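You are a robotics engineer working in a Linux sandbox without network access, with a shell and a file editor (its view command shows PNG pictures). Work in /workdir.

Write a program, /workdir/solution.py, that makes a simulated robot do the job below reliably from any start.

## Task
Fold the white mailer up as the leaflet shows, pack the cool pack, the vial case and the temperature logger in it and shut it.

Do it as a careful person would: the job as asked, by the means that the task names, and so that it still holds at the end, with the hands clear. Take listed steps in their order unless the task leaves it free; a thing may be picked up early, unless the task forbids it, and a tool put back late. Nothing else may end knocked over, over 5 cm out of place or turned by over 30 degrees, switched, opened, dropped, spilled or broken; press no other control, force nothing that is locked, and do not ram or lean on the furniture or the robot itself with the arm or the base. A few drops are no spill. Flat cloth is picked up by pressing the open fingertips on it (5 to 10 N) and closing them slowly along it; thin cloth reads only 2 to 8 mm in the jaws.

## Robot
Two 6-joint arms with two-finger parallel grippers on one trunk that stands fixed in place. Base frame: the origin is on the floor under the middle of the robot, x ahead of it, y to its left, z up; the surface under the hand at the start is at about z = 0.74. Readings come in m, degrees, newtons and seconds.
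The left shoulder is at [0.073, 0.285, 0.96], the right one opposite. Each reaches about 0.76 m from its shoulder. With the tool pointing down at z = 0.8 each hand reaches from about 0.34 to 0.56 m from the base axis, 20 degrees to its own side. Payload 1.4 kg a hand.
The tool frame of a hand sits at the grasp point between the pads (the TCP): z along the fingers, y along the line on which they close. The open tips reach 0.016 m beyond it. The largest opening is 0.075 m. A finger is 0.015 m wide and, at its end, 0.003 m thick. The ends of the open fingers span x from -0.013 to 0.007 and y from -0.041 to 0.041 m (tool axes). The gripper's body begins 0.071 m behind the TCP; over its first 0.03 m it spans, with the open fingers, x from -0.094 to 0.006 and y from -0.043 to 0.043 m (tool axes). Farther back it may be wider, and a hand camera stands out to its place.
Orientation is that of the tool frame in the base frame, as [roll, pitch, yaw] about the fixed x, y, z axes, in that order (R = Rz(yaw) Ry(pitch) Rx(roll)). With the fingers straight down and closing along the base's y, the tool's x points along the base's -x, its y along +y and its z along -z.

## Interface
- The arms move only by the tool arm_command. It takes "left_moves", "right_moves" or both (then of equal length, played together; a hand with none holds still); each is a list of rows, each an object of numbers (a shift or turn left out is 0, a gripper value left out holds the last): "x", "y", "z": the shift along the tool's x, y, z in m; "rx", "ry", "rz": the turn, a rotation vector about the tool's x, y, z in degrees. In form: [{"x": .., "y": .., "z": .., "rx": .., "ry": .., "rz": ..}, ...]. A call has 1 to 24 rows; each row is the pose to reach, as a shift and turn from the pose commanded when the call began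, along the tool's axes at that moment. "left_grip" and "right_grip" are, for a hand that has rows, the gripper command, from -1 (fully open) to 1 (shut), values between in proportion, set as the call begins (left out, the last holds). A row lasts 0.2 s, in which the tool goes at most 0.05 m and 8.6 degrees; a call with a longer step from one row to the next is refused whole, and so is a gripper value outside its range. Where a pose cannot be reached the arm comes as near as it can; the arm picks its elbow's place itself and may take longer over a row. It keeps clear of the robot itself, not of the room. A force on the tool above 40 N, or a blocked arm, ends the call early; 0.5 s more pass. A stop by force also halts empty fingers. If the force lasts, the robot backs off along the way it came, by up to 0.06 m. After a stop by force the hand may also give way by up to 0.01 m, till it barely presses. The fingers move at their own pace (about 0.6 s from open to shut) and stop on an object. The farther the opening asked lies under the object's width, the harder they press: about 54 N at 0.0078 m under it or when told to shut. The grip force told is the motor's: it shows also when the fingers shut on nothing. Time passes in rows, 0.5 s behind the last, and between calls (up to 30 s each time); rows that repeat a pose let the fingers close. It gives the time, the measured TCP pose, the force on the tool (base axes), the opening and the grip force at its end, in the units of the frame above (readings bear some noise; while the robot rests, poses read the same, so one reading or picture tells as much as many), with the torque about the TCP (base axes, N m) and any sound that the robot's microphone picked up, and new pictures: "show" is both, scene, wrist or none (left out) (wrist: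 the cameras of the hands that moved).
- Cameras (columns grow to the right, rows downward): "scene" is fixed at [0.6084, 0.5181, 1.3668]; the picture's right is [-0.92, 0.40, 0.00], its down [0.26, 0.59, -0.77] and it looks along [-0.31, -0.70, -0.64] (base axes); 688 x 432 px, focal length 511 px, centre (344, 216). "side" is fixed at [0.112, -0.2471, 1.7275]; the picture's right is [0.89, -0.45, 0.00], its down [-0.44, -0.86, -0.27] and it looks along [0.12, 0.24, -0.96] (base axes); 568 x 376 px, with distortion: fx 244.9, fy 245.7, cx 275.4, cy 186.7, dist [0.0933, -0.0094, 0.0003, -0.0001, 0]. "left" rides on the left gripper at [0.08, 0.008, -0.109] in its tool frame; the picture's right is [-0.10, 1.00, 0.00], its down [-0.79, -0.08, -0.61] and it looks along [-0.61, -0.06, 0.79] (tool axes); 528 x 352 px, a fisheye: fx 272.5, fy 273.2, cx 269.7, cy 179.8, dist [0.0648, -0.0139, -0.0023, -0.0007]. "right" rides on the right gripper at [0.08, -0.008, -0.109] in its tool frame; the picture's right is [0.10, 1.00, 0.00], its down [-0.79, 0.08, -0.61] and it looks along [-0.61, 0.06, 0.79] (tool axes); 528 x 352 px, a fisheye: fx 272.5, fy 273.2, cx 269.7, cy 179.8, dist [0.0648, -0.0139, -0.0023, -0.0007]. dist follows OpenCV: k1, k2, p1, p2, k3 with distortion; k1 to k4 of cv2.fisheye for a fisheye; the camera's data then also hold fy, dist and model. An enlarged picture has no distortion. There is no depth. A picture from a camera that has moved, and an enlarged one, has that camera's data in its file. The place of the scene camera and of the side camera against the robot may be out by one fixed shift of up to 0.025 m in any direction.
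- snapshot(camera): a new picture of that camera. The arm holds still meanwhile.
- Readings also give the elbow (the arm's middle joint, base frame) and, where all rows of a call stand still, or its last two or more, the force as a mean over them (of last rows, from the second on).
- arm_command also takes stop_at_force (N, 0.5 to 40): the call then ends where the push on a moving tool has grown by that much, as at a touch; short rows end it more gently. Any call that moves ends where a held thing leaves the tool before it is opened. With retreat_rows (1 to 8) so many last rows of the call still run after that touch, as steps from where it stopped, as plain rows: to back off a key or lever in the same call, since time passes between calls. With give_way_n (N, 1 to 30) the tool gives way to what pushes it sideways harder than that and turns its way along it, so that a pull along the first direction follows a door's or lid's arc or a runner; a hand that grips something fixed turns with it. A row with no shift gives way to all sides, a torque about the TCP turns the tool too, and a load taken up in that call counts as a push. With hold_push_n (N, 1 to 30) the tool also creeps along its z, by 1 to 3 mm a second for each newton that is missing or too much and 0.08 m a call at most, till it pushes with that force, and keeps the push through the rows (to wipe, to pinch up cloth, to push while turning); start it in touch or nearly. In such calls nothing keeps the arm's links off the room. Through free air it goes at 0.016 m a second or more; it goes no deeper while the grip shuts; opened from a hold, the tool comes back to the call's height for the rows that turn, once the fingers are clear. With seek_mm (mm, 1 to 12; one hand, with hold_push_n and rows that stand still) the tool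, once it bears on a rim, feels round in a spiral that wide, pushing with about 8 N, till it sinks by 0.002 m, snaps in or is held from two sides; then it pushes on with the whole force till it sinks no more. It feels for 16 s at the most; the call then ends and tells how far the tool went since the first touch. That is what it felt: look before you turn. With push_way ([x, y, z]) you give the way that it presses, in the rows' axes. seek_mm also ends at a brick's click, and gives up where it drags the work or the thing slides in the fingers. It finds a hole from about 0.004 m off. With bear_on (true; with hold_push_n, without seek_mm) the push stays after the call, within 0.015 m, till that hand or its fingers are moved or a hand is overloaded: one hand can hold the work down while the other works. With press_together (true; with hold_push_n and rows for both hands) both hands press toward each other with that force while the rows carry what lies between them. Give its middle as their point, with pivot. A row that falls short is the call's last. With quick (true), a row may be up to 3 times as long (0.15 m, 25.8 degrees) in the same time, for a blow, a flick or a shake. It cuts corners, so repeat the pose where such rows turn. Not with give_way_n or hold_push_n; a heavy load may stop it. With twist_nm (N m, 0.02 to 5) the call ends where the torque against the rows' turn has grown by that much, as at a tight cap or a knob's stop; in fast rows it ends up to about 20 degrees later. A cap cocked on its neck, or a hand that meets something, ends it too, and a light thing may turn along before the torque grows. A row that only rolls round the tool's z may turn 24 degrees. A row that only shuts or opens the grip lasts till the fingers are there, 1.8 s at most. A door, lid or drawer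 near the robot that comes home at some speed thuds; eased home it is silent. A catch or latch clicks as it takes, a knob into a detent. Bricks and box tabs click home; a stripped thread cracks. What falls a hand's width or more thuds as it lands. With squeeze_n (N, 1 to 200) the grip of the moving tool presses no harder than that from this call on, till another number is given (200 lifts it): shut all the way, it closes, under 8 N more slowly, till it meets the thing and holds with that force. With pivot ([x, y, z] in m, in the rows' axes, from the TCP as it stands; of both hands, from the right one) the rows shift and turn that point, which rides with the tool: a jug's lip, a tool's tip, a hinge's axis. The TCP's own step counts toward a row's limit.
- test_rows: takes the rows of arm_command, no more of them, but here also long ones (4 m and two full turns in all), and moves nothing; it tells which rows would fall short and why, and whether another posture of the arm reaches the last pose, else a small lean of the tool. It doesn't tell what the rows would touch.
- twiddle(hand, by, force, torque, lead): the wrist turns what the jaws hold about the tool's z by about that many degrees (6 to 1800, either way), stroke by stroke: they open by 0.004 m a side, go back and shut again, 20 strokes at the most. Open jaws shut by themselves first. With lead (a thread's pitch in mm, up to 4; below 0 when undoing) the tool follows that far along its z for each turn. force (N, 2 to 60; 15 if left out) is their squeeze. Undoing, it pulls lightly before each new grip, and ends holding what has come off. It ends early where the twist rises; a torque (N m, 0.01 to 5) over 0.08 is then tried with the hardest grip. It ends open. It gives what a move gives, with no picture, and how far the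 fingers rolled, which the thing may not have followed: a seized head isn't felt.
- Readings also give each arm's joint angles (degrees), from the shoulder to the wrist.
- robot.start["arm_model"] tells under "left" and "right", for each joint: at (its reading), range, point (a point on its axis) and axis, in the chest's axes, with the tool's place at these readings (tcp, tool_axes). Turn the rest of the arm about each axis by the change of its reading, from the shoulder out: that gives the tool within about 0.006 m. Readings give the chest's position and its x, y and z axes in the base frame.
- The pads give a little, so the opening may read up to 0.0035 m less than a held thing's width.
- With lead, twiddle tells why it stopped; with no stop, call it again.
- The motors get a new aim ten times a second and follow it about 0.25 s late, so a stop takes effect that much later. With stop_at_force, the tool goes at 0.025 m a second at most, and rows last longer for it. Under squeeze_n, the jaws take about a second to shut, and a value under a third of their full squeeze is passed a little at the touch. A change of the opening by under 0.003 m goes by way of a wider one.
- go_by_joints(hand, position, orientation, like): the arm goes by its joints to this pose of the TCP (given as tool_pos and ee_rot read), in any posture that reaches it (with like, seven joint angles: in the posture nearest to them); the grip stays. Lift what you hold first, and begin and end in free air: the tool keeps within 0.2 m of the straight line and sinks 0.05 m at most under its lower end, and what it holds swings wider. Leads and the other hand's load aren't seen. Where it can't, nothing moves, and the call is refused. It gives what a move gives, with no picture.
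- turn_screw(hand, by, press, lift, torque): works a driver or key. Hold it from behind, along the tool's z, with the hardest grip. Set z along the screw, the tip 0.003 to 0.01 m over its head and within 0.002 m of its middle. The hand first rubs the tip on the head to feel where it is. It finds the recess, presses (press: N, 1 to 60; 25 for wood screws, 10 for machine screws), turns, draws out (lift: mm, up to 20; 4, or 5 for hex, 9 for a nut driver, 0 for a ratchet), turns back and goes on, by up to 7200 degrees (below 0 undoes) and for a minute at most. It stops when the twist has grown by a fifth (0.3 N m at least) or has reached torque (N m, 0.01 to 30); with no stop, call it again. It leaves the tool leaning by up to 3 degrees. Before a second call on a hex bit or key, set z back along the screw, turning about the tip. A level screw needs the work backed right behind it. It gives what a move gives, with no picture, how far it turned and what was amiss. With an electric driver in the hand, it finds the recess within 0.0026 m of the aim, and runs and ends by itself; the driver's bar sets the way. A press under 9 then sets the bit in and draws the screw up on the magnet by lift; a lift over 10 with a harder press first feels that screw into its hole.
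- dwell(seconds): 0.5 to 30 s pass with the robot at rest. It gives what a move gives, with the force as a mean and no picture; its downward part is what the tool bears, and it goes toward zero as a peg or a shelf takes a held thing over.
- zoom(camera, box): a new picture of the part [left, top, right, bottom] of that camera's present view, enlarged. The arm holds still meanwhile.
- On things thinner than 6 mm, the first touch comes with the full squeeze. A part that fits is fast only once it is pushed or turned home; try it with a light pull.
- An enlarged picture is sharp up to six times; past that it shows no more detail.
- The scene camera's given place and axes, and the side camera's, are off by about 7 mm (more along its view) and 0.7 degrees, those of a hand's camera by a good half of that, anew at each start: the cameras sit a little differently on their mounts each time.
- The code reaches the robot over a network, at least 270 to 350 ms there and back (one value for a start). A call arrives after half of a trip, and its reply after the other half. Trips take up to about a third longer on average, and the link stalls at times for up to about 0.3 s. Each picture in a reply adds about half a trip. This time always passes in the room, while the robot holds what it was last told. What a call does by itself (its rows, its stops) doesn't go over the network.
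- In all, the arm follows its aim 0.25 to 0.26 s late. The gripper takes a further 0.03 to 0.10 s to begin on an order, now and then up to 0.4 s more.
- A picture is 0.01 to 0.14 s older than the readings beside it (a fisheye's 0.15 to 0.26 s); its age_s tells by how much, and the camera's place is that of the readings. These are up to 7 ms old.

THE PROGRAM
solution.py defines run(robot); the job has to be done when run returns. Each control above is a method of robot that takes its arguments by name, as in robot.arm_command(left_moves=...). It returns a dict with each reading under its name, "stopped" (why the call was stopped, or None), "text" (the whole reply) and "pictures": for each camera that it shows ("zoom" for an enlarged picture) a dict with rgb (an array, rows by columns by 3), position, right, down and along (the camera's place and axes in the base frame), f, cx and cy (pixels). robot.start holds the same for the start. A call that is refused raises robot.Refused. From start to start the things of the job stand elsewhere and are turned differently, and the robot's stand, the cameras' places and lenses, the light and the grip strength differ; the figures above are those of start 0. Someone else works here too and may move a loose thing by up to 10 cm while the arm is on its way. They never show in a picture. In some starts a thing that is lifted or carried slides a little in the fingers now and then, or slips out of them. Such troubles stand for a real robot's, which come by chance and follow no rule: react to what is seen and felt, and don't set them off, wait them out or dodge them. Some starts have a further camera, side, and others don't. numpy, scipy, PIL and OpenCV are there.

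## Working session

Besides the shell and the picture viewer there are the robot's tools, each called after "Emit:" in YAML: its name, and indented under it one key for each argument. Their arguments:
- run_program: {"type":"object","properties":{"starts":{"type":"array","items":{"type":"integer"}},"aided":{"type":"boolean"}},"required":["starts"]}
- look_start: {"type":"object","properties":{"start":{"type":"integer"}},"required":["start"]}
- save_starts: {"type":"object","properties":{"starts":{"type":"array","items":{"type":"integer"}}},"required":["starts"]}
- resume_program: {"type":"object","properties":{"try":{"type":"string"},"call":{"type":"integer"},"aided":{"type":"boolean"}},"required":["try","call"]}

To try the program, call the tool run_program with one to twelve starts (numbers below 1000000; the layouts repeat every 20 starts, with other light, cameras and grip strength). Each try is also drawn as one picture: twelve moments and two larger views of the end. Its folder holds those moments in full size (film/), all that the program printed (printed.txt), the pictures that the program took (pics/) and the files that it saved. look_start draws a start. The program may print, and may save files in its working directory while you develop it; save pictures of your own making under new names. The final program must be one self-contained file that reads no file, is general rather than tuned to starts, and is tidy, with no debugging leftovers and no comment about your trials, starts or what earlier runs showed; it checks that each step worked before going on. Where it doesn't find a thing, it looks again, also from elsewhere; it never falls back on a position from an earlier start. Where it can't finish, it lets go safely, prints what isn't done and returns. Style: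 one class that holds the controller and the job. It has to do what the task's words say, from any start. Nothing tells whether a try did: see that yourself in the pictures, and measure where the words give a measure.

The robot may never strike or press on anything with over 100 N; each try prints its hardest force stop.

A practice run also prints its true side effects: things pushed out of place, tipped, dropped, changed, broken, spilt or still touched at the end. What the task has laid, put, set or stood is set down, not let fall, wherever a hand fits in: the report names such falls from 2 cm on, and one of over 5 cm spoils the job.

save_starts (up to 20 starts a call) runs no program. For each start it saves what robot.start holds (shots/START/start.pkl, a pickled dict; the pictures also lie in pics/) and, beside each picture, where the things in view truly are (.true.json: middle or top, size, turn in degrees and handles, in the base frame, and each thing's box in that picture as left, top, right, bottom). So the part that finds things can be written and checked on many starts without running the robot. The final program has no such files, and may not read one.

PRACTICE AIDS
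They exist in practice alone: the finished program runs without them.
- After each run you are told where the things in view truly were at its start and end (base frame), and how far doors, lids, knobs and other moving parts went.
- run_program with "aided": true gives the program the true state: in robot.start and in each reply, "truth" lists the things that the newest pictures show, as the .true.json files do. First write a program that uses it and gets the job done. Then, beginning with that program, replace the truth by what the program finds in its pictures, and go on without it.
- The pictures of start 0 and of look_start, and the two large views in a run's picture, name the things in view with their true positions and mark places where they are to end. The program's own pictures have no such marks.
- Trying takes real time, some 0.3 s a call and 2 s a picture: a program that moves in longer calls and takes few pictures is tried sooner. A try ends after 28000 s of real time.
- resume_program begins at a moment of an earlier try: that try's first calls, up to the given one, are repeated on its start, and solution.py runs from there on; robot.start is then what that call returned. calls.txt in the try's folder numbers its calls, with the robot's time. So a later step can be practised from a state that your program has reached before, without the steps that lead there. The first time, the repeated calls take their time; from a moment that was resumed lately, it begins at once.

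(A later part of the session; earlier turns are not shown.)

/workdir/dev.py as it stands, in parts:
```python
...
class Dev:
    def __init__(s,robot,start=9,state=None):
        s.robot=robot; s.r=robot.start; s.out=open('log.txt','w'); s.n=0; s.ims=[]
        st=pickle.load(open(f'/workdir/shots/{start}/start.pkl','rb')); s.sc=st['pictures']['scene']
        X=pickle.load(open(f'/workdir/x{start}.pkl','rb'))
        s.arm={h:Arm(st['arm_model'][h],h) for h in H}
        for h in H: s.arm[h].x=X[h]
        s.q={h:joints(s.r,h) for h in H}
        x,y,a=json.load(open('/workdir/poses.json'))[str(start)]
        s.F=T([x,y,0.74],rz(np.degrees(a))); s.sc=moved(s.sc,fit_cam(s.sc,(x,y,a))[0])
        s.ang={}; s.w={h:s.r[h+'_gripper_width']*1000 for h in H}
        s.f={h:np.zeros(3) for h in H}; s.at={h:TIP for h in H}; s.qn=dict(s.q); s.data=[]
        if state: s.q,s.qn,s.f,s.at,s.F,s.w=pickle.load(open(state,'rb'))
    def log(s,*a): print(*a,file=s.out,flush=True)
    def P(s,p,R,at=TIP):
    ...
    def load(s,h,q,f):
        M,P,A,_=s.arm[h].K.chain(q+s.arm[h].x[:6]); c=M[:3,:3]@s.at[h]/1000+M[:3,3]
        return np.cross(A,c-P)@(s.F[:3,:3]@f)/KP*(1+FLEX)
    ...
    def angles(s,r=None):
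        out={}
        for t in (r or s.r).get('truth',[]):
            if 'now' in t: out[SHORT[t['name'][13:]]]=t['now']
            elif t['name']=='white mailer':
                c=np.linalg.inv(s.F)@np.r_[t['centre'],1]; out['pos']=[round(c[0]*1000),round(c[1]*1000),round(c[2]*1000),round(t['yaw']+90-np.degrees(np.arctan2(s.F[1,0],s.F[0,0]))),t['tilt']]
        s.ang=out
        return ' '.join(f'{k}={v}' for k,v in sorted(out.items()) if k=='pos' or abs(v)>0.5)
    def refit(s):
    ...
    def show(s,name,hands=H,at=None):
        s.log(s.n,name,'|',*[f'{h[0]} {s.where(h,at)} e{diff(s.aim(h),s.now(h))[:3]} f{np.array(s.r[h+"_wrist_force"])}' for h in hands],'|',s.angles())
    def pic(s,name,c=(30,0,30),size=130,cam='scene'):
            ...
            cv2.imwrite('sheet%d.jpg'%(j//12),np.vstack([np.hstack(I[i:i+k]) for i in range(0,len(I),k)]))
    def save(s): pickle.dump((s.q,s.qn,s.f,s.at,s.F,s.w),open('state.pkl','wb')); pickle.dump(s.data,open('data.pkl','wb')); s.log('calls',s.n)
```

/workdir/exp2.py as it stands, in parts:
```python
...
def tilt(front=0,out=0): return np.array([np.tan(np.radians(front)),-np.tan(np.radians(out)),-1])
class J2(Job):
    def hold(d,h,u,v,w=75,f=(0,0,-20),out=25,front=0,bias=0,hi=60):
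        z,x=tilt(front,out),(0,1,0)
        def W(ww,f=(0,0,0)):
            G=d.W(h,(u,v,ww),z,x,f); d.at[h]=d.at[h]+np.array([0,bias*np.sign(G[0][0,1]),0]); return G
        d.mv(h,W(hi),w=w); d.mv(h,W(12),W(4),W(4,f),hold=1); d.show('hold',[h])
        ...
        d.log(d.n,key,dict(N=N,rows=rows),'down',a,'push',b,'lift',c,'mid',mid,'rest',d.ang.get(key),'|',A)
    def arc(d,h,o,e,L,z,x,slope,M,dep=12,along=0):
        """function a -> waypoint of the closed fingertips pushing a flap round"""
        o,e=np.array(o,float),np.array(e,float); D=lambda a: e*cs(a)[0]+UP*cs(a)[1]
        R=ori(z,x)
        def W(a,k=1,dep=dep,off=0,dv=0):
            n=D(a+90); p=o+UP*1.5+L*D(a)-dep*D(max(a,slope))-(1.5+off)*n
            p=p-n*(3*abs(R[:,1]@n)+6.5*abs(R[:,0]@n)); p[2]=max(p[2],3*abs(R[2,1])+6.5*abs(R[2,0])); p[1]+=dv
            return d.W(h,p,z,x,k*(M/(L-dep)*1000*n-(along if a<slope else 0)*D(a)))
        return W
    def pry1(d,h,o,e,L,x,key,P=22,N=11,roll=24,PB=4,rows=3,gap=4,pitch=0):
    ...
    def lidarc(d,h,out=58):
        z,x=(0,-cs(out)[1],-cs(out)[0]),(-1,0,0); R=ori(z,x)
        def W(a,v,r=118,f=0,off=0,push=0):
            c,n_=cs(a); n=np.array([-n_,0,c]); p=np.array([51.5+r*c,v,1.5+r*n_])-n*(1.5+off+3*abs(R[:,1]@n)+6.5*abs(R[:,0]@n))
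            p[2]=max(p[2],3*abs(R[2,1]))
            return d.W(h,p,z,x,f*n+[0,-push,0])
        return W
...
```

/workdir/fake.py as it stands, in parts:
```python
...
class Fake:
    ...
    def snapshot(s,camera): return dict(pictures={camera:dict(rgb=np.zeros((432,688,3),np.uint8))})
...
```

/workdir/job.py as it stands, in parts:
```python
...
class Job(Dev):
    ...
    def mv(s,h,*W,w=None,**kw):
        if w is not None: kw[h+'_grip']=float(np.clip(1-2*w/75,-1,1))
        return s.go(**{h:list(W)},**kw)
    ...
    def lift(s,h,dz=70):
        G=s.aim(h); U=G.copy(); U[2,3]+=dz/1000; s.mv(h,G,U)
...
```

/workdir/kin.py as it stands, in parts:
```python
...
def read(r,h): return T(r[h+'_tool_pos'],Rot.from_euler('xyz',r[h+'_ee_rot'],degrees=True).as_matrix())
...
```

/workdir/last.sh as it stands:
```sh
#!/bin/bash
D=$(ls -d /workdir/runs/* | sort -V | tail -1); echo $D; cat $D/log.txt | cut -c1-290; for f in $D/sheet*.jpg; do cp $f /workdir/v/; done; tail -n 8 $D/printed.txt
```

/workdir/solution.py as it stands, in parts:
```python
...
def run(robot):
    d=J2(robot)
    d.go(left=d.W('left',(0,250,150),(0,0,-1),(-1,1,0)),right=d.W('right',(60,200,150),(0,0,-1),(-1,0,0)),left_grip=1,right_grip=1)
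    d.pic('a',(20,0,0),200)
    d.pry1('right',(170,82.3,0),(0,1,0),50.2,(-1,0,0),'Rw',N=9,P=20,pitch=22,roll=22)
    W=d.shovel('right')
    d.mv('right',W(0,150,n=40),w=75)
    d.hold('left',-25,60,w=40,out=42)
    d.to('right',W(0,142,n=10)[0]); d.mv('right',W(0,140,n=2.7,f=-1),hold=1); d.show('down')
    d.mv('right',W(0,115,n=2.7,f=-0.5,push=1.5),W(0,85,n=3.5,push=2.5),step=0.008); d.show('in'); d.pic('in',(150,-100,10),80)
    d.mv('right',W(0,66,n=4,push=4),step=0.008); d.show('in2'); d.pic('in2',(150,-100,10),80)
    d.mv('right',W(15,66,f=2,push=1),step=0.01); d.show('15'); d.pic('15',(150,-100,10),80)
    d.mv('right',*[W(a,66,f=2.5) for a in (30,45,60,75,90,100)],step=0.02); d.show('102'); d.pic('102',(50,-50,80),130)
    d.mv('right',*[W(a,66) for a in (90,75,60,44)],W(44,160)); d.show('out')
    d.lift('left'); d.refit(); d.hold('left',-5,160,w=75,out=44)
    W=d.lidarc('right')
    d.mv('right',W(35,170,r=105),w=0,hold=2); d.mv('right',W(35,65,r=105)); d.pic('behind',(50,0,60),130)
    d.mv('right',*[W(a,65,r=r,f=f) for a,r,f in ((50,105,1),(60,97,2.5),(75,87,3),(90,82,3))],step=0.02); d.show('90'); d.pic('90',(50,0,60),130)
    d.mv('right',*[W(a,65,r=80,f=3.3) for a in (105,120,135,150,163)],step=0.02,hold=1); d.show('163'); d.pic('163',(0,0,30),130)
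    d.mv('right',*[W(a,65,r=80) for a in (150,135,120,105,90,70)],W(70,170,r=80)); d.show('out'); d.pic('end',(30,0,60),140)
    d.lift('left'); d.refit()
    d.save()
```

View /workdir/v/sheet0.jpg

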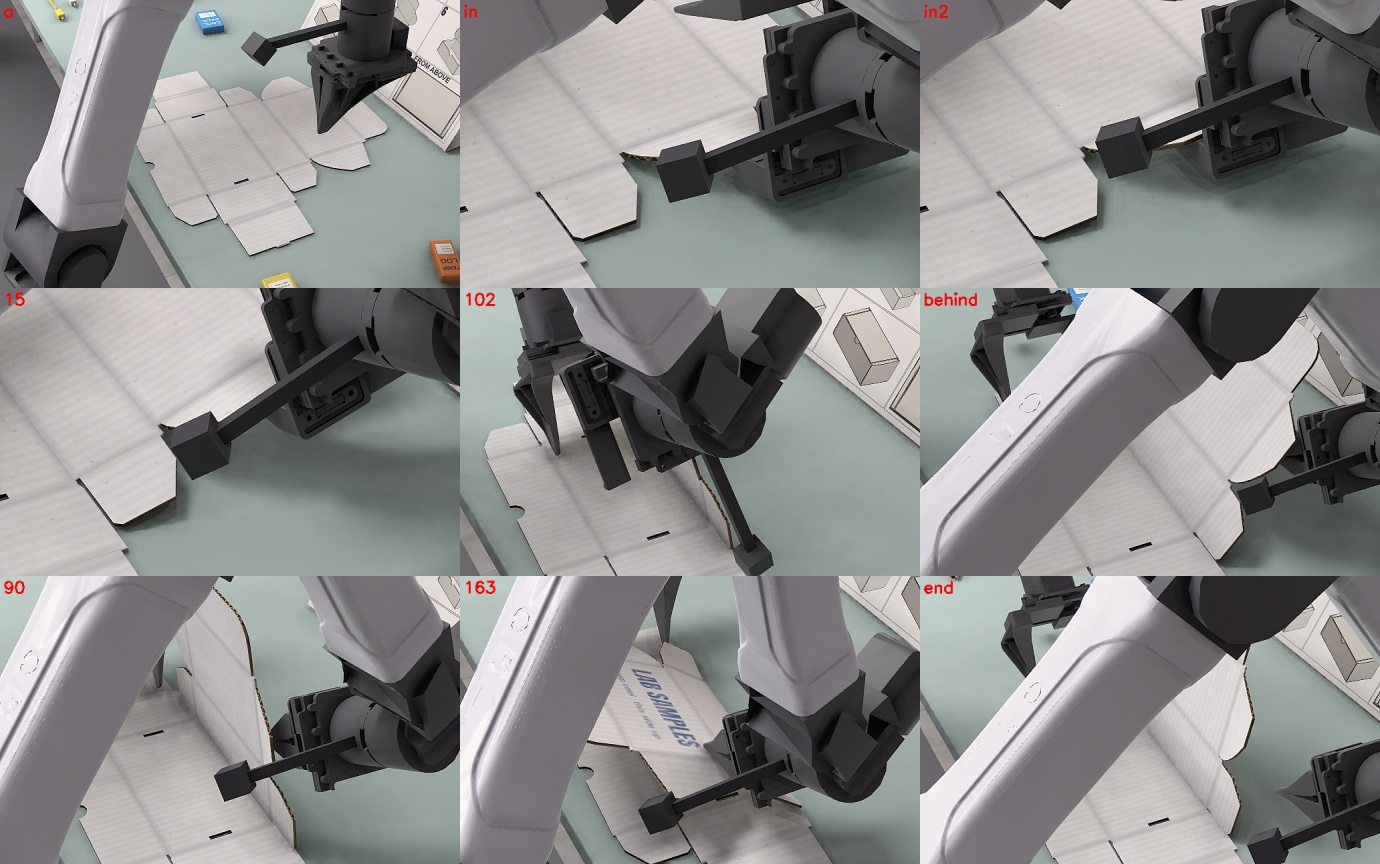

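```bash
cd /workdir
python3 - <<'EOF'
s=open('/workdir/dev.py').read()
s=s.replace("if state: s.q,s.qn,s.f,s.at,s.F,s.w=pickle.load(open(state,'rb'))","s.states={}\n        if state: s.n=state[1]; s.q,s.qn,s.f,s.at,s.F,s.w=pickle.load(open(f'/workdir/runs/{state[0]}/state.pkl','rb'))[s.n]; s.r=dict(s.r,truth=s.r.get('truth',[]))")
s=s.replace("    def log(s,*a): print(*a,file=s.out,flush=True)","    def log(s,*a): print(*a,file=s.out,flush=True); s.keep()\n    def keep(s): s.states[s.n]=pickle.loads(pickle.dumps((s.q,s.qn,s.f,s.at,s.F,s.w)))")
s=s.replace("def save(s): pickle.dump((s.q,s.qn,s.f,s.at,s.F,s.w),open('state.pkl','wb'));","def save(s): s.keep(); pickle.dump(s.states,open('state.pkl','wb'));")
open('/workdir/dev.py','w').write(s)
s=open('/workdir/solution.py').read()
i=s.index("    d.mv('right',*[W(a,65,r=80,f=3.3)"); j=s.index("    d.save()")
s=s[:i]+'''    d.mv('right',*[W(a,65,r=80,f=3.3) for a in (105,120,132)],step=0.02); d.show('132')
    W=d.lidarc('right',out=20)
    d.mv('right',W(138,45,r=48,f=4),hold=1); d.show('138'); d.pic('138',(0,0,30),130)
    for a,f in ((145,8),(150,12),(155,17),(160,22),(163,27),(166,31)):
        d.mv('right',W(a,45,r=48,f=f),hold=1); d.pic(str(f),(30,-30,10),70); d.show(str(f),['right'])
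    d.mv('right',W(150,45,r=48),W(135,45,r=55))
    W=d.lidarc('right')
    d.mv('right',*[W(a,65,r=80) for a in (125,105,90,70)],W(70,170,r=80)); d.show('out')
    d.mv('right',d.W('right',(50,300,200),(0,0,-1),(-1,0,0))); d.lift('left'); d.pic('end',(30,0,60),140)
    d.refit()
'''+s[j:]
s=s.replace("; d.pic('in',(150,-100,10),80)","").replace("; d.pic('in2',(150,-100,10),80)","").replace("; d.pic('15',(150,-100,10),80)","").replace("; d.pic('102',(50,-50,80),130)","").replace("; d.pic('behind',(50,0,60),130)","")
open('/workdir/solution.py','w').write(s)
EOF
python3 fake.py; grep -E "GAP|PLAT|LIM" /tmp/fk/log.txt | head
```

```text
calls 46
```

Emit:
run_program:
  starts: [9]
  aided: true

```text
start 9: the program ran to its end; ended at 88 s after 49 calls; force stops 0; side effects: none; picture: runs/027_start9/film.png
truly, at the start (base frame, m): white mailer middle [0.355, 0.002, 0.741], turned -94.0 degrees; cool pack middle [0.512, 0.362, 0.748], turned 169.0 degrees; white mailer inside top [0.359, 0.002, 0.743], turned -94.0 degrees; vial case middle [0.294, -0.297, 0.749], turned 171.0 degrees; temperature logger middle [0.497, -0.34, 0.748], turned 153.0 degrees; white mailer left front ear middle [0.284, 0.12, 0.741], turned to -0.0 degrees (shut 90.0, open 0.0); white mailer left outer wall middle [0.364, 0.125, 0.741], turned to -0.0 degrees (shut 90.0, open 0.0); white mailer left wall top middle [0.367, 0.157, 0.741], turned to -0.0 degrees (shut 90.0, open 0.0); white mailer left inner wall middle [0.369, 0.189, 0.741], turned to -0.0 degrees (shut 90.0, open 0.0); white mailer front wall middle [0.275, 0.008, 0.741], turned to 0.0 degrees (shut 90.0, open 0.0); white mailer right wall top middle [0.344, -0.153, 0.741], turned to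 -0.0 degrees (shut 90.0, open 0.0); white mailer right inner wall middle [0.342, -0.185, 0.741], turned to -0.0 degrees (shut 90.0, open 0.0); white mailer right outer wall middle [0.346, -0.121, 0.741], turned to -0.0 degrees (shut 90.0, open 0.0); white mailer right front ear middle [0.268, -0.104, 0.741], turned to -0.0 degrees (shut 90.0, open 0.0); white mailer left back ear middle [0.443, 0.108, 0.741], turned to 0.0 degrees (shut 90.0, open 0.0); white mailer right back ear middle [0.427, -0.116, 0.741], turned to 0.0 degrees (shut 90.0, open 0.0)
truly, at the end (base frame, m): white mailer middle [0.354, 0.0, 0.742], turned -95.0 degrees; cool pack middle [0.512, 0.362, 0.748], turned 169.0 degrees; white mailer inside top [0.358, 0.0, 0.743], turned -95.0 degrees; vial case middle [0.294, -0.297, 0.749], turned 171.0 degrees; temperature logger middle [0.497, -0.34, 0.748], turned 153.0 degrees; white mailer left wall top middle [0.367, 0.155, 0.742], turned to -1.0 degrees (shut 90.0, open 0.0); white mailer left inner wall middle [0.369, 0.187, 0.742], turned to 0.9 degrees (shut 90.0, open 0.0); white mailer left lid wing middle [0.397, 0.1, 0.849], turned to 0.0 degrees (shut 90.0, open 0.0); white mailer left outer wall middle [0.364, 0.123, 0.742], turned to 0.0 degrees (shut 90.0, open 0.0); white mailer left back ear middle [0.425, 0.101, 0.772], turned to -42.4 degrees (shut 90.0, open 0.0); white mailer left front ear middle [0.284, 0.119, 0.742], turned to 1.4 degrees (shut 90.0, open 0.0); white mailer lid middle [0.389, -0.003, 0.849], turned to 1.4 degrees (shut 90.0, open 0.0); white mailer back wall middle [0.401, -0.004, 0.771], turned to 98.3 degrees (shut 90.0, open 0.0); white mailer tuck flap middle [0.376, -0.002, 0.924], turned to 0.2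 degrees (shut 90.0, open 0.0); white mailer front wall middle [0.274, 0.007, 0.742], turned to 0.1 degrees (shut 90.0, open 0.0); white mailer right lid wing middle [0.376, -0.105, 0.849], turned to 13.0 degrees (shut 90.0, open 0.0)
truly, parts that move: white mailer left front ear turns from 90 (shut) to 0 (open) degrees: -0 at the start, -0 to 1.7 on the way, 1.4 at the end; white mailer left outer wall turns from 90 (shut) to 0 (open) degrees: -0 at the start, -0.1 to 2 on the way, 0 at the end; white mailer left wall top turns from 90 (shut) to 0 (open) degrees: -0 at the start, -1.1 to -0 on the way, -1 at the end; white mailer left inner wall turns from 90 (shut) to 0 (open) degrees: -0 at the start, -0 to 1.2 on the way, 0.9 at the end; white mailer front wall turns from 90 (shut) to 0 (open) degrees: 0 at the start, 0 to 0.1 on the way, 0.1 at the end; white mailer right wall top turns from 90 (shut) to 0 (open) degrees: -0 at the start, -0 to -0 on the way, -0 at the end; white mailer right inner wall turns from 90 (shut) to 0 (open) degrees: -0 at the start, -0 to -0 on the way, -0 at the end; white mailer right outer wall turns from 90 (shut) to 0 (open) degrees: -0 at the start, -0.2 to -0 on the way, 0 at the end
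```

```bash
cd /workdir && ./last.sh | tail -n 22
```

```text
22 out | l [-24.4  61.    8.3] e[0.7 0.9 4.4] f[-1.6  2.7 24.2] r [ 134.9 -159.8   82.7] e[-1.7  0.4  0.5] f[-1.4  1.   0.1] | B=45.2 Rw=13.2 pos=[0, 0, 1, 0, 0]
25 hold | l [ -4.2 159.7   9.4] e[ 0.7 -0.3  5.4] f[-3.4 -1.  24.1] | Li=0.9 Lt=-0.7 Rw=13.2 pos=[0, 0, 2, 0, 0]
28 90 | l [ -4.8 159.1   9.2] e[ 0.1 -0.8  5.2] f[-2.7  0.3 25.7] r [ 53.8 -65.8  81.7] e[-5.3 -0.4 -1.8] f[ 5.2 -1.6 -2.3] | B=93.4 Lbe=-0.8 Lfe=1.4 Li=1.2 Lt=-1.1 Rw=13.1 lid=1.9 pos=[0, 0, 2, 0, 0]
29 PIC 90 B=93.7 Lbe=-0.8 Lfe=1.4 Li=1.2 Lt=-1.1 Rw=13.1 lid=1.9 pos=[0, 0, 2, 0, 0]
30 132 | l [ -4.8 159.1   9.2] e[ 0.2 -0.8  5.2] f[-2.5 -0.5 25.1] r [ -1.2 -66.5  61.4] e[-4.9 -1.  -4.7] f[ 3.2 -1.5 -0.8] | B=134.9 Lbe=-0.9 Lfe=1.4 Li=1.2 Lt=-1.1 Rw=13.1 lid=3.6 pos=[0, 0, 1, 0, 0]
31 138 | l [ -3.8 159.7   9.5] e[ 1.2 -0.4  5.5] f[-2.8 -0.2 23.9] r [ 12.2 -48.6  43.9] e[-7.8 -3.2  5.4] f[ 0.1 -1.8  4.1] | B=137.7 Lbe=-3.8 Lfe=1.4 Li=1.2 Lt=-1.1 Rbe=-3.8 Rw=13.1 lid=2.4 pos=[0, 0, 1, 0, 0]
32 PIC 138 B=137.7 Lbe=-4.1 Lfe=1.4 Li=1.2 Lt=-1.1 Rbe=-4.1 Rw=13.1 lid=2.4 pos=[0, 0, 1, 0, 0]
34 PIC 8 B=141.5 Lbe=-10.2 Lfe=1.4 Li=1.2 Lt=-1.1 Rbe=-10.2 Rw=13.1 lid=2.3 pos=[0, 0, 1, 0, 0]
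34 8 | r [  9.3 -49.5  40.7] e[-6.1 -4.   6.7] f[ 3.2 -1.9  9.9] | B=141.3 Lbe=-8.8 Lfe=1.4 Li=1.2 Lt=-1.1 Rbe=-8.8 Rw=13.1 lid=2.3 pos=[0, 0, 1, 0, 0]
36 PIC 12 B=145.9 Lbe=-19.3 Lfe=1.4 Li=1.2 Lt=-1.1 Rbe=-19.3 Rw=13.1 lid=2.3 pos=[0, 0, 1, 0, 0]
36 12 | r [  6.2 -48.6  37.1] e[-6.3 -3.1  6.8] f[ 6.8 -1.  12.8] | B=145.2 Lbe=-17.1 Lfe=1.4 Li=1.2 Lt=-1.1 Rbe=-17.1 Rw=13.1 lid=2.3 pos=[0, 0, 1, 0, 0]
38 PIC 17 B=149.7 Lbe=-29.6 Lfe=1.4 Li=1.2 Lt=-1.1 Rbe=-29.6 Rw=13.1 lid=2.3 pos=[0, 0, 1, -1, 0]
38 17 | r [  2.8 -49.1  32.5] e[-7.1 -3.5  6.1] f[ 7.7 -1.1 17.5] | B=149.1 Lbe=-27.7 Lfe=1.4 Li=1.2 Lt=-1.1 Rbe=-27.7 Rw=13.1 lid=2.3 pos=[0, 0, 1, 0, 0]
40 PIC 22 B=154.6 Lbe=-46.4 Lfe=1.4 Li=1.2 Lt=-1.1 Rbe=-46.4 Rw=13.1 lid=2.3 pos=[-1, 0, 1, -1, 0]
40 22 | r [ -0.1 -48.7  28.4] e[-7.7 -3.1  6.1] f[ 9.   1.  21.5] | B=153.3 Lbe=-41.8 Lfe=1.4 Li=1.2 Lt=-1.1 Rbe=-41.8 Rw=13.1 lid=2.3 pos=[-1, 0, 1, -1, 0]
42 PIC 27 B=162.9 Lbe=-77.4 Lfe=1.4 Li=1.2 Lt=-1.0 Rbe=-77.4 Rw=13.1 lid=2.5 pos=[-1, 0, 1, -1, 0]
42 27 | r [ -3.5 -48.1  19.5] e[-10.   -2.2  -0.1] f[ 8.5  3.9 22.7] | B=162.6 Lbe=-74.7 Lfe=1.4 Li=1.2 Lt=-1.0 Rbe=-74.7 Rw=13.1 lid=2.5 pos=[-1, 0, 1, -1, 0]
44 PIC 31 B=163.6 Lbe=-78.8 Lfe=1.4 Li=1.2 Lt=-1.0 Rbe=-78.8 Rw=13.1 lid=3.0 pos=[-1, 0, 1, -1, 0]
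44 31 | r [ -6.1 -49.   14.8] e[-11.5  -2.9  -2.2] f[ 9.5  0.3 28. ] | B=163.7 Lbe=-78.8 Lfe=1.4 Li=1.2 Lt=-1.0 Rbe=-78.8 Rw=13.1 lid=3.0 pos=[-1, 0, 1, -1, 0]
46 out | l [ -4.9 159.1   9.3] e[ 0.1 -0.8  5.2] f[-2.3  0.6 24.1] r [  85.  -169.    73.2] e[-1.8  1.2 -0.5] f[-1.7  1.1 -0.1] | Lbe=-42.4 Lfe=1.4 Li=1.2 Lt=-1.0 Rbe=-42.4 Rw=13.0 pos=[-1, 0, 2, -1, 0]
49 PIC end B=98.3 Lbe=-42.4 Lfe=1.4 Li=0.9 Lt=-1.0 Rw=13.0 lid=1.4 pos=[-1, 0, 2, -1, 0]
calls 49
```

View /workdir/v/sheet0.jpg

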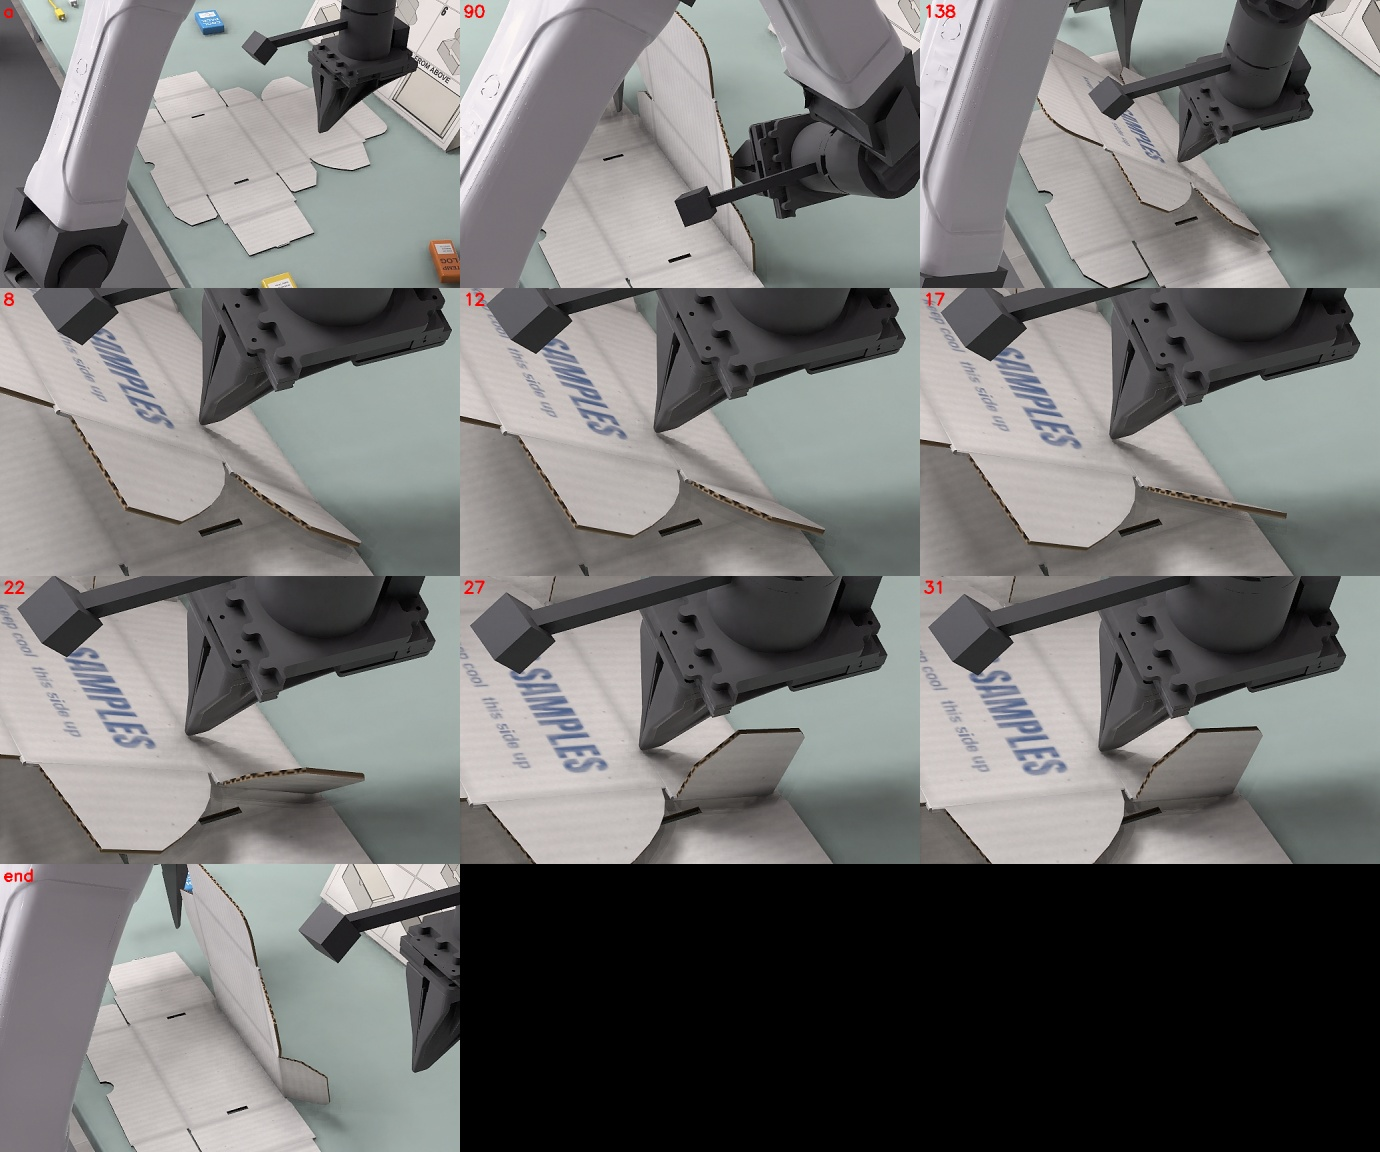

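```bash
cd /workdir
python3 -c "
import pickle; print(pickle.load(open('shots/9/start.pkl','rb'))['pictures'].keys())"
cat >> exp2.py <<'EOF'
    def drag(d,h,u,v,du,dv=0,w=75,out=44):
        d.hold(h,u,v,w=w,f=(0,0,-7),out=out)
        z,x=tilt(0,out),(0,1,0); n=np.hypot(du,dv)
        d.mv(h,d.W(h,(u,v,4),z,x,(3*du/n,3*dv/n,-7)),d.W(h,(u+du,v+dv,4),z,x,(3*du/n,3*dv/n,-7)),step=0.01); d.show('drag',[h]); d.lift(h,40); d.refit()
    def see(d,name):
        A={}
        for c in ('left','right'):
            r=d.robot.snapshot(camera=c); d.n+=1; d.angles(r); A.update(d.ang)
        d.log(d.n,'SEE',name,' '.join(f'{k}={v}' for k,v in sorted(A.items()) if k=='pos' or abs(v)>0.5))
EOF
cat > solution.py <<'EOF'
import sys; sys.path.insert(0,'/workdir')
from exp2 import *
def run(robot):
    d=J2(robot,state=('027_start9',31))
    W=d.lidarc('right',out=20)
    d.mv('right',W(145,45,r=48,f=10),W(152,45,r=48,f=19),step=0.015,hold=3); d.show('press',['right'])
    d.mv('right',W(148,45,r=48),W(135,45,r=55))
    W=d.lidarc('right')
    d.mv('right',*[W(a,65,r=80) for a in (125,105,90,70)],W(70,170,r=80))
    d.mv('right',d.W('right',(-50,250,150),(0,0,-1),(-1,1,0))); d.lift('left'); d.pic('B',(30,0,60),140); d.refit()
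    d.drag('left',-5,160,35)
    d.pry1('right',(-51.5,35,0),(-1,0,0),59,(0,1,0),'F',roll=22)
    d.mv('right',d.W('right',(-100,20,80),(0,0,-1),(0,1,0)),w=0)
    d.hold('left',-5,160,w=75,out=44)
    z=tilt(18,10); W=d.arc('right',(-51.5,-25,0),(-1,0,0),59,z,(0,1,0),80,0.19,along=4,lead=2)
    d.mv('right',d.W('right',(-122,-25,40),z,(0,1,0)),d.W('right',(-120,-25,4),z,(0,1,0)),hold=1); d.show('pre')
    d.mv('right',d.W('right',(-112,-25,3),z,(0,1,0),(4,0,0)),step=0.01,hold=1); d.show('touch')
    d.mv('right',W(25),W(35),W(50),step=0.015); d.show('50')
    d.mv('right',W(65),W(80),W(95),step=0.015); d.show('95'); d.pic('95',(-50,0,20),110)
    d.mv('right',W(110),W(125),W(135),step=0.015); d.show('135'); d.pic('135',(-50,0,20),110)
    d.mv('right',W(145,1.8),W(152,3.2),step=0.015,hold=3); d.show('152'); d.pic('152',(-50,0,20),110)
    d.mv('right',*[W(a,0) for a in (145,130,110,90,70)],d.W('right',(-100,80,110),z,(0,1,0))); d.show('off'); d.pic('off',(-50,0,20),110)
    d.lift('left'); d.refit(); d.see('end')
    d.save()
EOF
sed -i 's/dep=12,along=0):/dep=12,along=0,lead=0):/; s/k\*(M\/(L-dep)\*1000\*n/k*((M\/(L-dep)*1000+lead)*n/' exp2.py
python3 fake.py; grep -E "GAP|PLAT|LIM" /tmp/fk/log.txt | head
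```

```text
dict_keys(['scene', 'right', 'left', 'side'])
calls 65
```

```bash
cd /workdir && sed -i "s/for c in ('left','right'):\$/for c in ('side','scene'):/" exp2.py && grep -n "side','scene" exp2.py && head -5 runs/027_start9/calls.txt | cut -c1-200; sed -n 29,33p runs/027_start9/calls.txt | cut -c1-150
```

```text
63:        for c in ('side','scene'):
1 2.5 s arm_command
2 2.8 s zoom
3 5.2 s arm_command
4 6.7 s arm_command
5 8.0 s arm_command
29 59.9 s zoom
30 62.0 s arm_command
31 64.4 s arm_command
32 64.8 s zoom
33 66.4 s arm_command
```

Emit:
resume_program:
  try: "runs/027_start9"
  call: 31
  aided: true

```text
start 9: the program ran to its end; ended at 130 s after 36 calls; force stops 0; side effects: none; picture: runs/028_start9/film.png
truly, at the start (base frame, m): white mailer middle [0.355, 0.002, 0.741], turned -94.0 degrees; cool pack middle [0.512, 0.362, 0.748], turned 169.0 degrees; white mailer inside top [0.359, 0.002, 0.743], turned -94.0 degrees; vial case middle [0.294, -0.297, 0.749], turned 171.0 degrees; temperature logger middle [0.497, -0.34, 0.748], turned 153.0 degrees; white mailer left front ear middle [0.284, 0.12, 0.741], turned to -0.0 degrees (shut 90.0, open 0.0); white mailer left outer wall middle [0.364, 0.125, 0.741], turned to -0.0 degrees (shut 90.0, open 0.0); white mailer left wall top middle [0.367, 0.157, 0.741], turned to -0.0 degrees (shut 90.0, open 0.0); white mailer left inner wall middle [0.369, 0.189, 0.741], turned to -0.0 degrees (shut 90.0, open 0.0); white mailer front wall middle [0.275, 0.008, 0.741], turned to 0.0 degrees (shut 90.0, open 0.0); white mailer right wall top middle [0.344, -0.153, 0.741], turned to -0.0 degrees (shut 90.0, open 0.0); white mailer right inner wall middle [0.342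, -0.185, 0.741], turned to -0.0 degrees (shut 90.0, open 0.0); white mailer right outer wall middle [0.346, -0.121, 0.741], turned to -0.0 degrees (shut 90.0, open 0.0); white mailer right front ear middle [0.268, -0.104, 0.741], turned to -0.0 degrees (shut 90.0, open 0.0); white mailer left back ear middle [0.443, 0.108, 0.741], turned to 0.0 degrees (shut 90.0, open 0.0); white mailer right back ear middle [0.427, -0.116, 0.741], turned to 0.0 degrees (shut 90.0, open 0.0)
truly, at the end (base frame, m): white mailer middle [0.467, 0.018, 0.742], turned -69.0 degrees; cool pack middle [0.512, 0.362, 0.748], turned 169.0 degrees; white mailer inside top [0.471, 0.02, 0.743], turned -69.0 degrees; vial case middle [0.294, -0.297, 0.749], turned 171.0 degrees; temperature logger middle [0.497, -0.34, 0.748], turned 153.0 degrees; white mailer left wall top middle [0.411, 0.164, 0.742], turned to -0.6 degrees (shut 90.0, open 0.0); white mailer left inner wall middle [0.399, 0.194, 0.742], turned to 0.6 degrees (shut 90.0, open 0.0); white mailer left outer wall middle [0.422, 0.133, 0.742], turned to 0.1 degrees (shut 90.0, open 0.0); white mailer left back ear middle [0.483, 0.145, 0.768], turned to -10.2 degrees (shut 90.0, open 0.0); white mailer left front ear middle [0.353, 0.095, 0.749], turned to 1.2 degrees (shut 90.0, open 0.0); white mailer left lid wing middle [0.496, 0.141, 0.849], turned to 0.0 degrees (shut 90.0, open 0.0); white mailer front wall middle [0.393, -0.01, 0.749], turned to 14.4 degrees (shut 90.0, open 0.0); white mailer back wall middle [0.52, 0.039, 0.771], turned to 79.2 degrees (shut 90.0, open 0.0); white mailer lid middle [0.534, 0.044, 0.849], turned to 0.7 degrees (shut 90.0, open 0.0); white mailer right front ear middle [0.434, -0.115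, 0.749], turned to 0.0 degrees (shut 90.0, open 0.0); white mailer tuck flap middle [0.546, 0.049, 0.923], turned to 0.2 degrees (shut 90.0, open 0.0)
truly, parts that move: white mailer left front ear turns from 90 (shut) to 0 (open) degrees: -0 at the start, -0 to 1.7 on the way, 1.2 at the end; white mailer left outer wall turns from 90 (shut) to 0 (open) degrees: -0 at the start, -0.8 to 2 on the way, 0.1 at the end; white mailer left wall top turns from 90 (shut) to 0 (open) degrees: -0 at the start, -1.1 to 3.3 on the way, -0.6 at the end; white mailer left inner wall turns from 90 (shut) to 0 (open) degrees: -0 at the start, -0 to 2.7 on the way, 0.6 at the end; white mailer front wall turns from 90 (shut) to 0 (open) degrees: 0 at the start, 0 to 33.3 on the way, 14.4 at the end; white mailer right wall top turns from 90 (shut) to 0 (open) degrees: -0 at the start, -0 to -0 on the way, 0 at the end; white mailer right inner wall turns from 90 (shut) to 0 (open) degrees: -0 at the start, -0 to -0 on the way, -0 at the end; white mailer right outer wall turns from 90 (shut) to 0 (open) degrees: -0 at the start, -0.2 to 0.1 on the way, 0 at the end
```

```bash
cd /workdir && ./last.sh | tail -n 25
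```

```text
/workdir/runs/028_start9
32 press | r [  5.1 -48.9  34.3] e[-6.3 -3.4  5.5] f[ 8.  -1.4 18. ] | B=146.9 Lbe=-20.8 Lfe=1.4 Li=1.2 Lt=-1.1 Rbe=-20.8 Rw=13.1 lid=2.3 pos=[0, 0, 1, 0, 0]
37 PIC B B=82.8 Lbe=-10.2 Lfe=1.4 Li=0.9 Lt=-1.0 Rw=13.0 lid=1.4 pos=[0, 0, 2, -1, 0]
39 hold | l [ -5.1 160.8   8.9] e[-0.1  0.8  4.9] f[ 0.  -0.6  9.7] | B=82.8 Lbe=-10.2 Lfe=1.4 Li=0.8 Lt=-0.7 Rw=13.0 pos=[0, 0, 2, -1, 0]
40 drag | l [ 27.4 158.    9. ] e[-2.6 -1.7  4.9] f[-5.4 -0.4  8.5] | B=80.2 Lbe=-10.2 Lfe=1.3 Rw=13.0 pos=[26, -3, 2, -2, 0]
50 F {'P': 22, 'N': 11, 'roll': 22} down [-55.1 -36.9   2.8] w 70.9 66.7 f [-0.5 -0.5 20.6] [-2.1 -1.  20. ] mid 28.3 rest 8.8 | B=79.9 F=8.8 Lbe=-10.2 Lfe=1.2 pos=[-1, 1, 1, 0, 0]
53 hold | l [ -4.9 159.6   9.5] e[ 0.1 -0.3  5.4] f[-1.4 -0.2 23.7] | B=79.9 F=8.8 Lbe=-10.2 Lfe=1.2 Li=0.8 Lt=-0.6 lid=0.8 pos=[0, 0, 2, 0, 0]
54 pre | l [ -4.7 160.3   9.5] e[0.3 0.3 5.4] f[-1.   0.1 24.3] r [-120.4   26.     6.1] e[-0.2  1.   2.1] f[0.5 0.7 0.4] | B=79.9 F=8.8 Lbe=-10.2 Lfe=1.2 Li=0.8 Lt=-0.7 lid=0.8 pos=[0, 0, 2, 0, 0]
55 touch | l [ -4.8 160.3   9.5] e[0.2 0.4 5.4] f[-0.5 -0.1 24.3] r [-111.4   25.2    6.4] e[0.4 0.2 3.4] f[-6.2 -1.   0.4] | B=79.9 F=8.3 Lbe=-10.2 Lfe=1.2 Li=0.9 Lt=-0.7 lid=0.8 pos=[0, 0, 2, 0, 0]
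56 50 | l [  0.2 160.1   9.6] e[ 4.9 -0.3  5.5] f[-0.6 -1.8 21.7] r [-88.8  15.8  27.9] e[ 1.  -8.8 -4. ] f[-6.7  0.  -1. ] | B=79.9 F=25.4 Lbe=-10.2 Lfe=1.2 Li=1.7 Lo=-0.8 Lt=1.0 lid=0.8 pos=[21, 1, 7, 5, 2]
57 95 | l [  3.  160.    9.2] e[ 7.5 -0.7  5. ] f[ 1.2 -1.3 19.9] r [-60.   12.2  43.2] e[ -8.8 -11.2  -5.2] f[-5.5  2.  -1.7] | B=79.4 F=33.3 Lbe=-10.2 Lfe=1.2 Li=2.7 Lt=3.2 lid=0.7 pos=[48, 11, 18, 13, 6]
58 PIC 95 B=79.4 F=33.3 Lbe=-10.2 Lfe=1.2 Li=2.7 Lt=3.3 lid=0.7 pos=[49, 11, 18, 14, 6]
59 135 | l [  3.6 160.    9.2] e[ 8.1 -0.8  5.1] f[ 1.7 -0.6 21. ] r [-39.    4.9  22.4] e[-19.  -17.2 -14.5] f[-5.6 -2.4 -0.5] | B=79.3 F=24.7 Lbe=-10.2 Lfe=1.2 lid=0.7 pos=[72, 23, 2, 22, 0]
60 PIC 135 B=79.3 F=24.7 Lbe=-10.2 Lfe=1.2 lid=0.7 pos=[73, 24, 2, 22, 0]
61 152 | l [  3.6 160.    9.2] e[ 8.1 -0.8  5.1] f[ 2.3 -1.2 20.7] r [-30.    2.5   1.3] e[-19.6 -19.4 -24.4] f[-10.   -0.2   9.6] | B=79.2 F=4.0 Lbe=-10.2 Lfe=1.2 Li=0.6 lid=0.7 pos=[84, 33, 2, 27, 0]
62 PIC 152 B=79.2 F=4.0 Lbe=-10.2 Lfe=1.2 Li=0.6 lid=0.7 pos=[84, 33, 2, 27, 0]
63 off | l [  4.  160.3   9.3] e[ 8.4 -0.6  5.2] f[ 1.4 -0.4 22.5] r [-97.4 -76.7 111.8] e[2.9 3.1 1.8] f[ 0.4  2.3 -1.2] | B=79.2 F=14.4 Lbe=-10.2 Lfe=1.2 Li=0.7 Lt=-0.6 lid=0.7 pos=[84, 33, 2, 27, 0]
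64 PIC off B=79.2 F=14.4 Lbe=-10.2 Lfe=1.2 Li=0.7 Lt=-0.6 lid=0.7 pos=[84, 33, 2, 27, 0]
67 SEE end B=79.2 F=14.4 Lbe=-10.2 Lfe=1.2 Li=0.6 Lt=-0.6 lid=0.7 pos=[0, 0, 2, 0, 0]
calls 67
```

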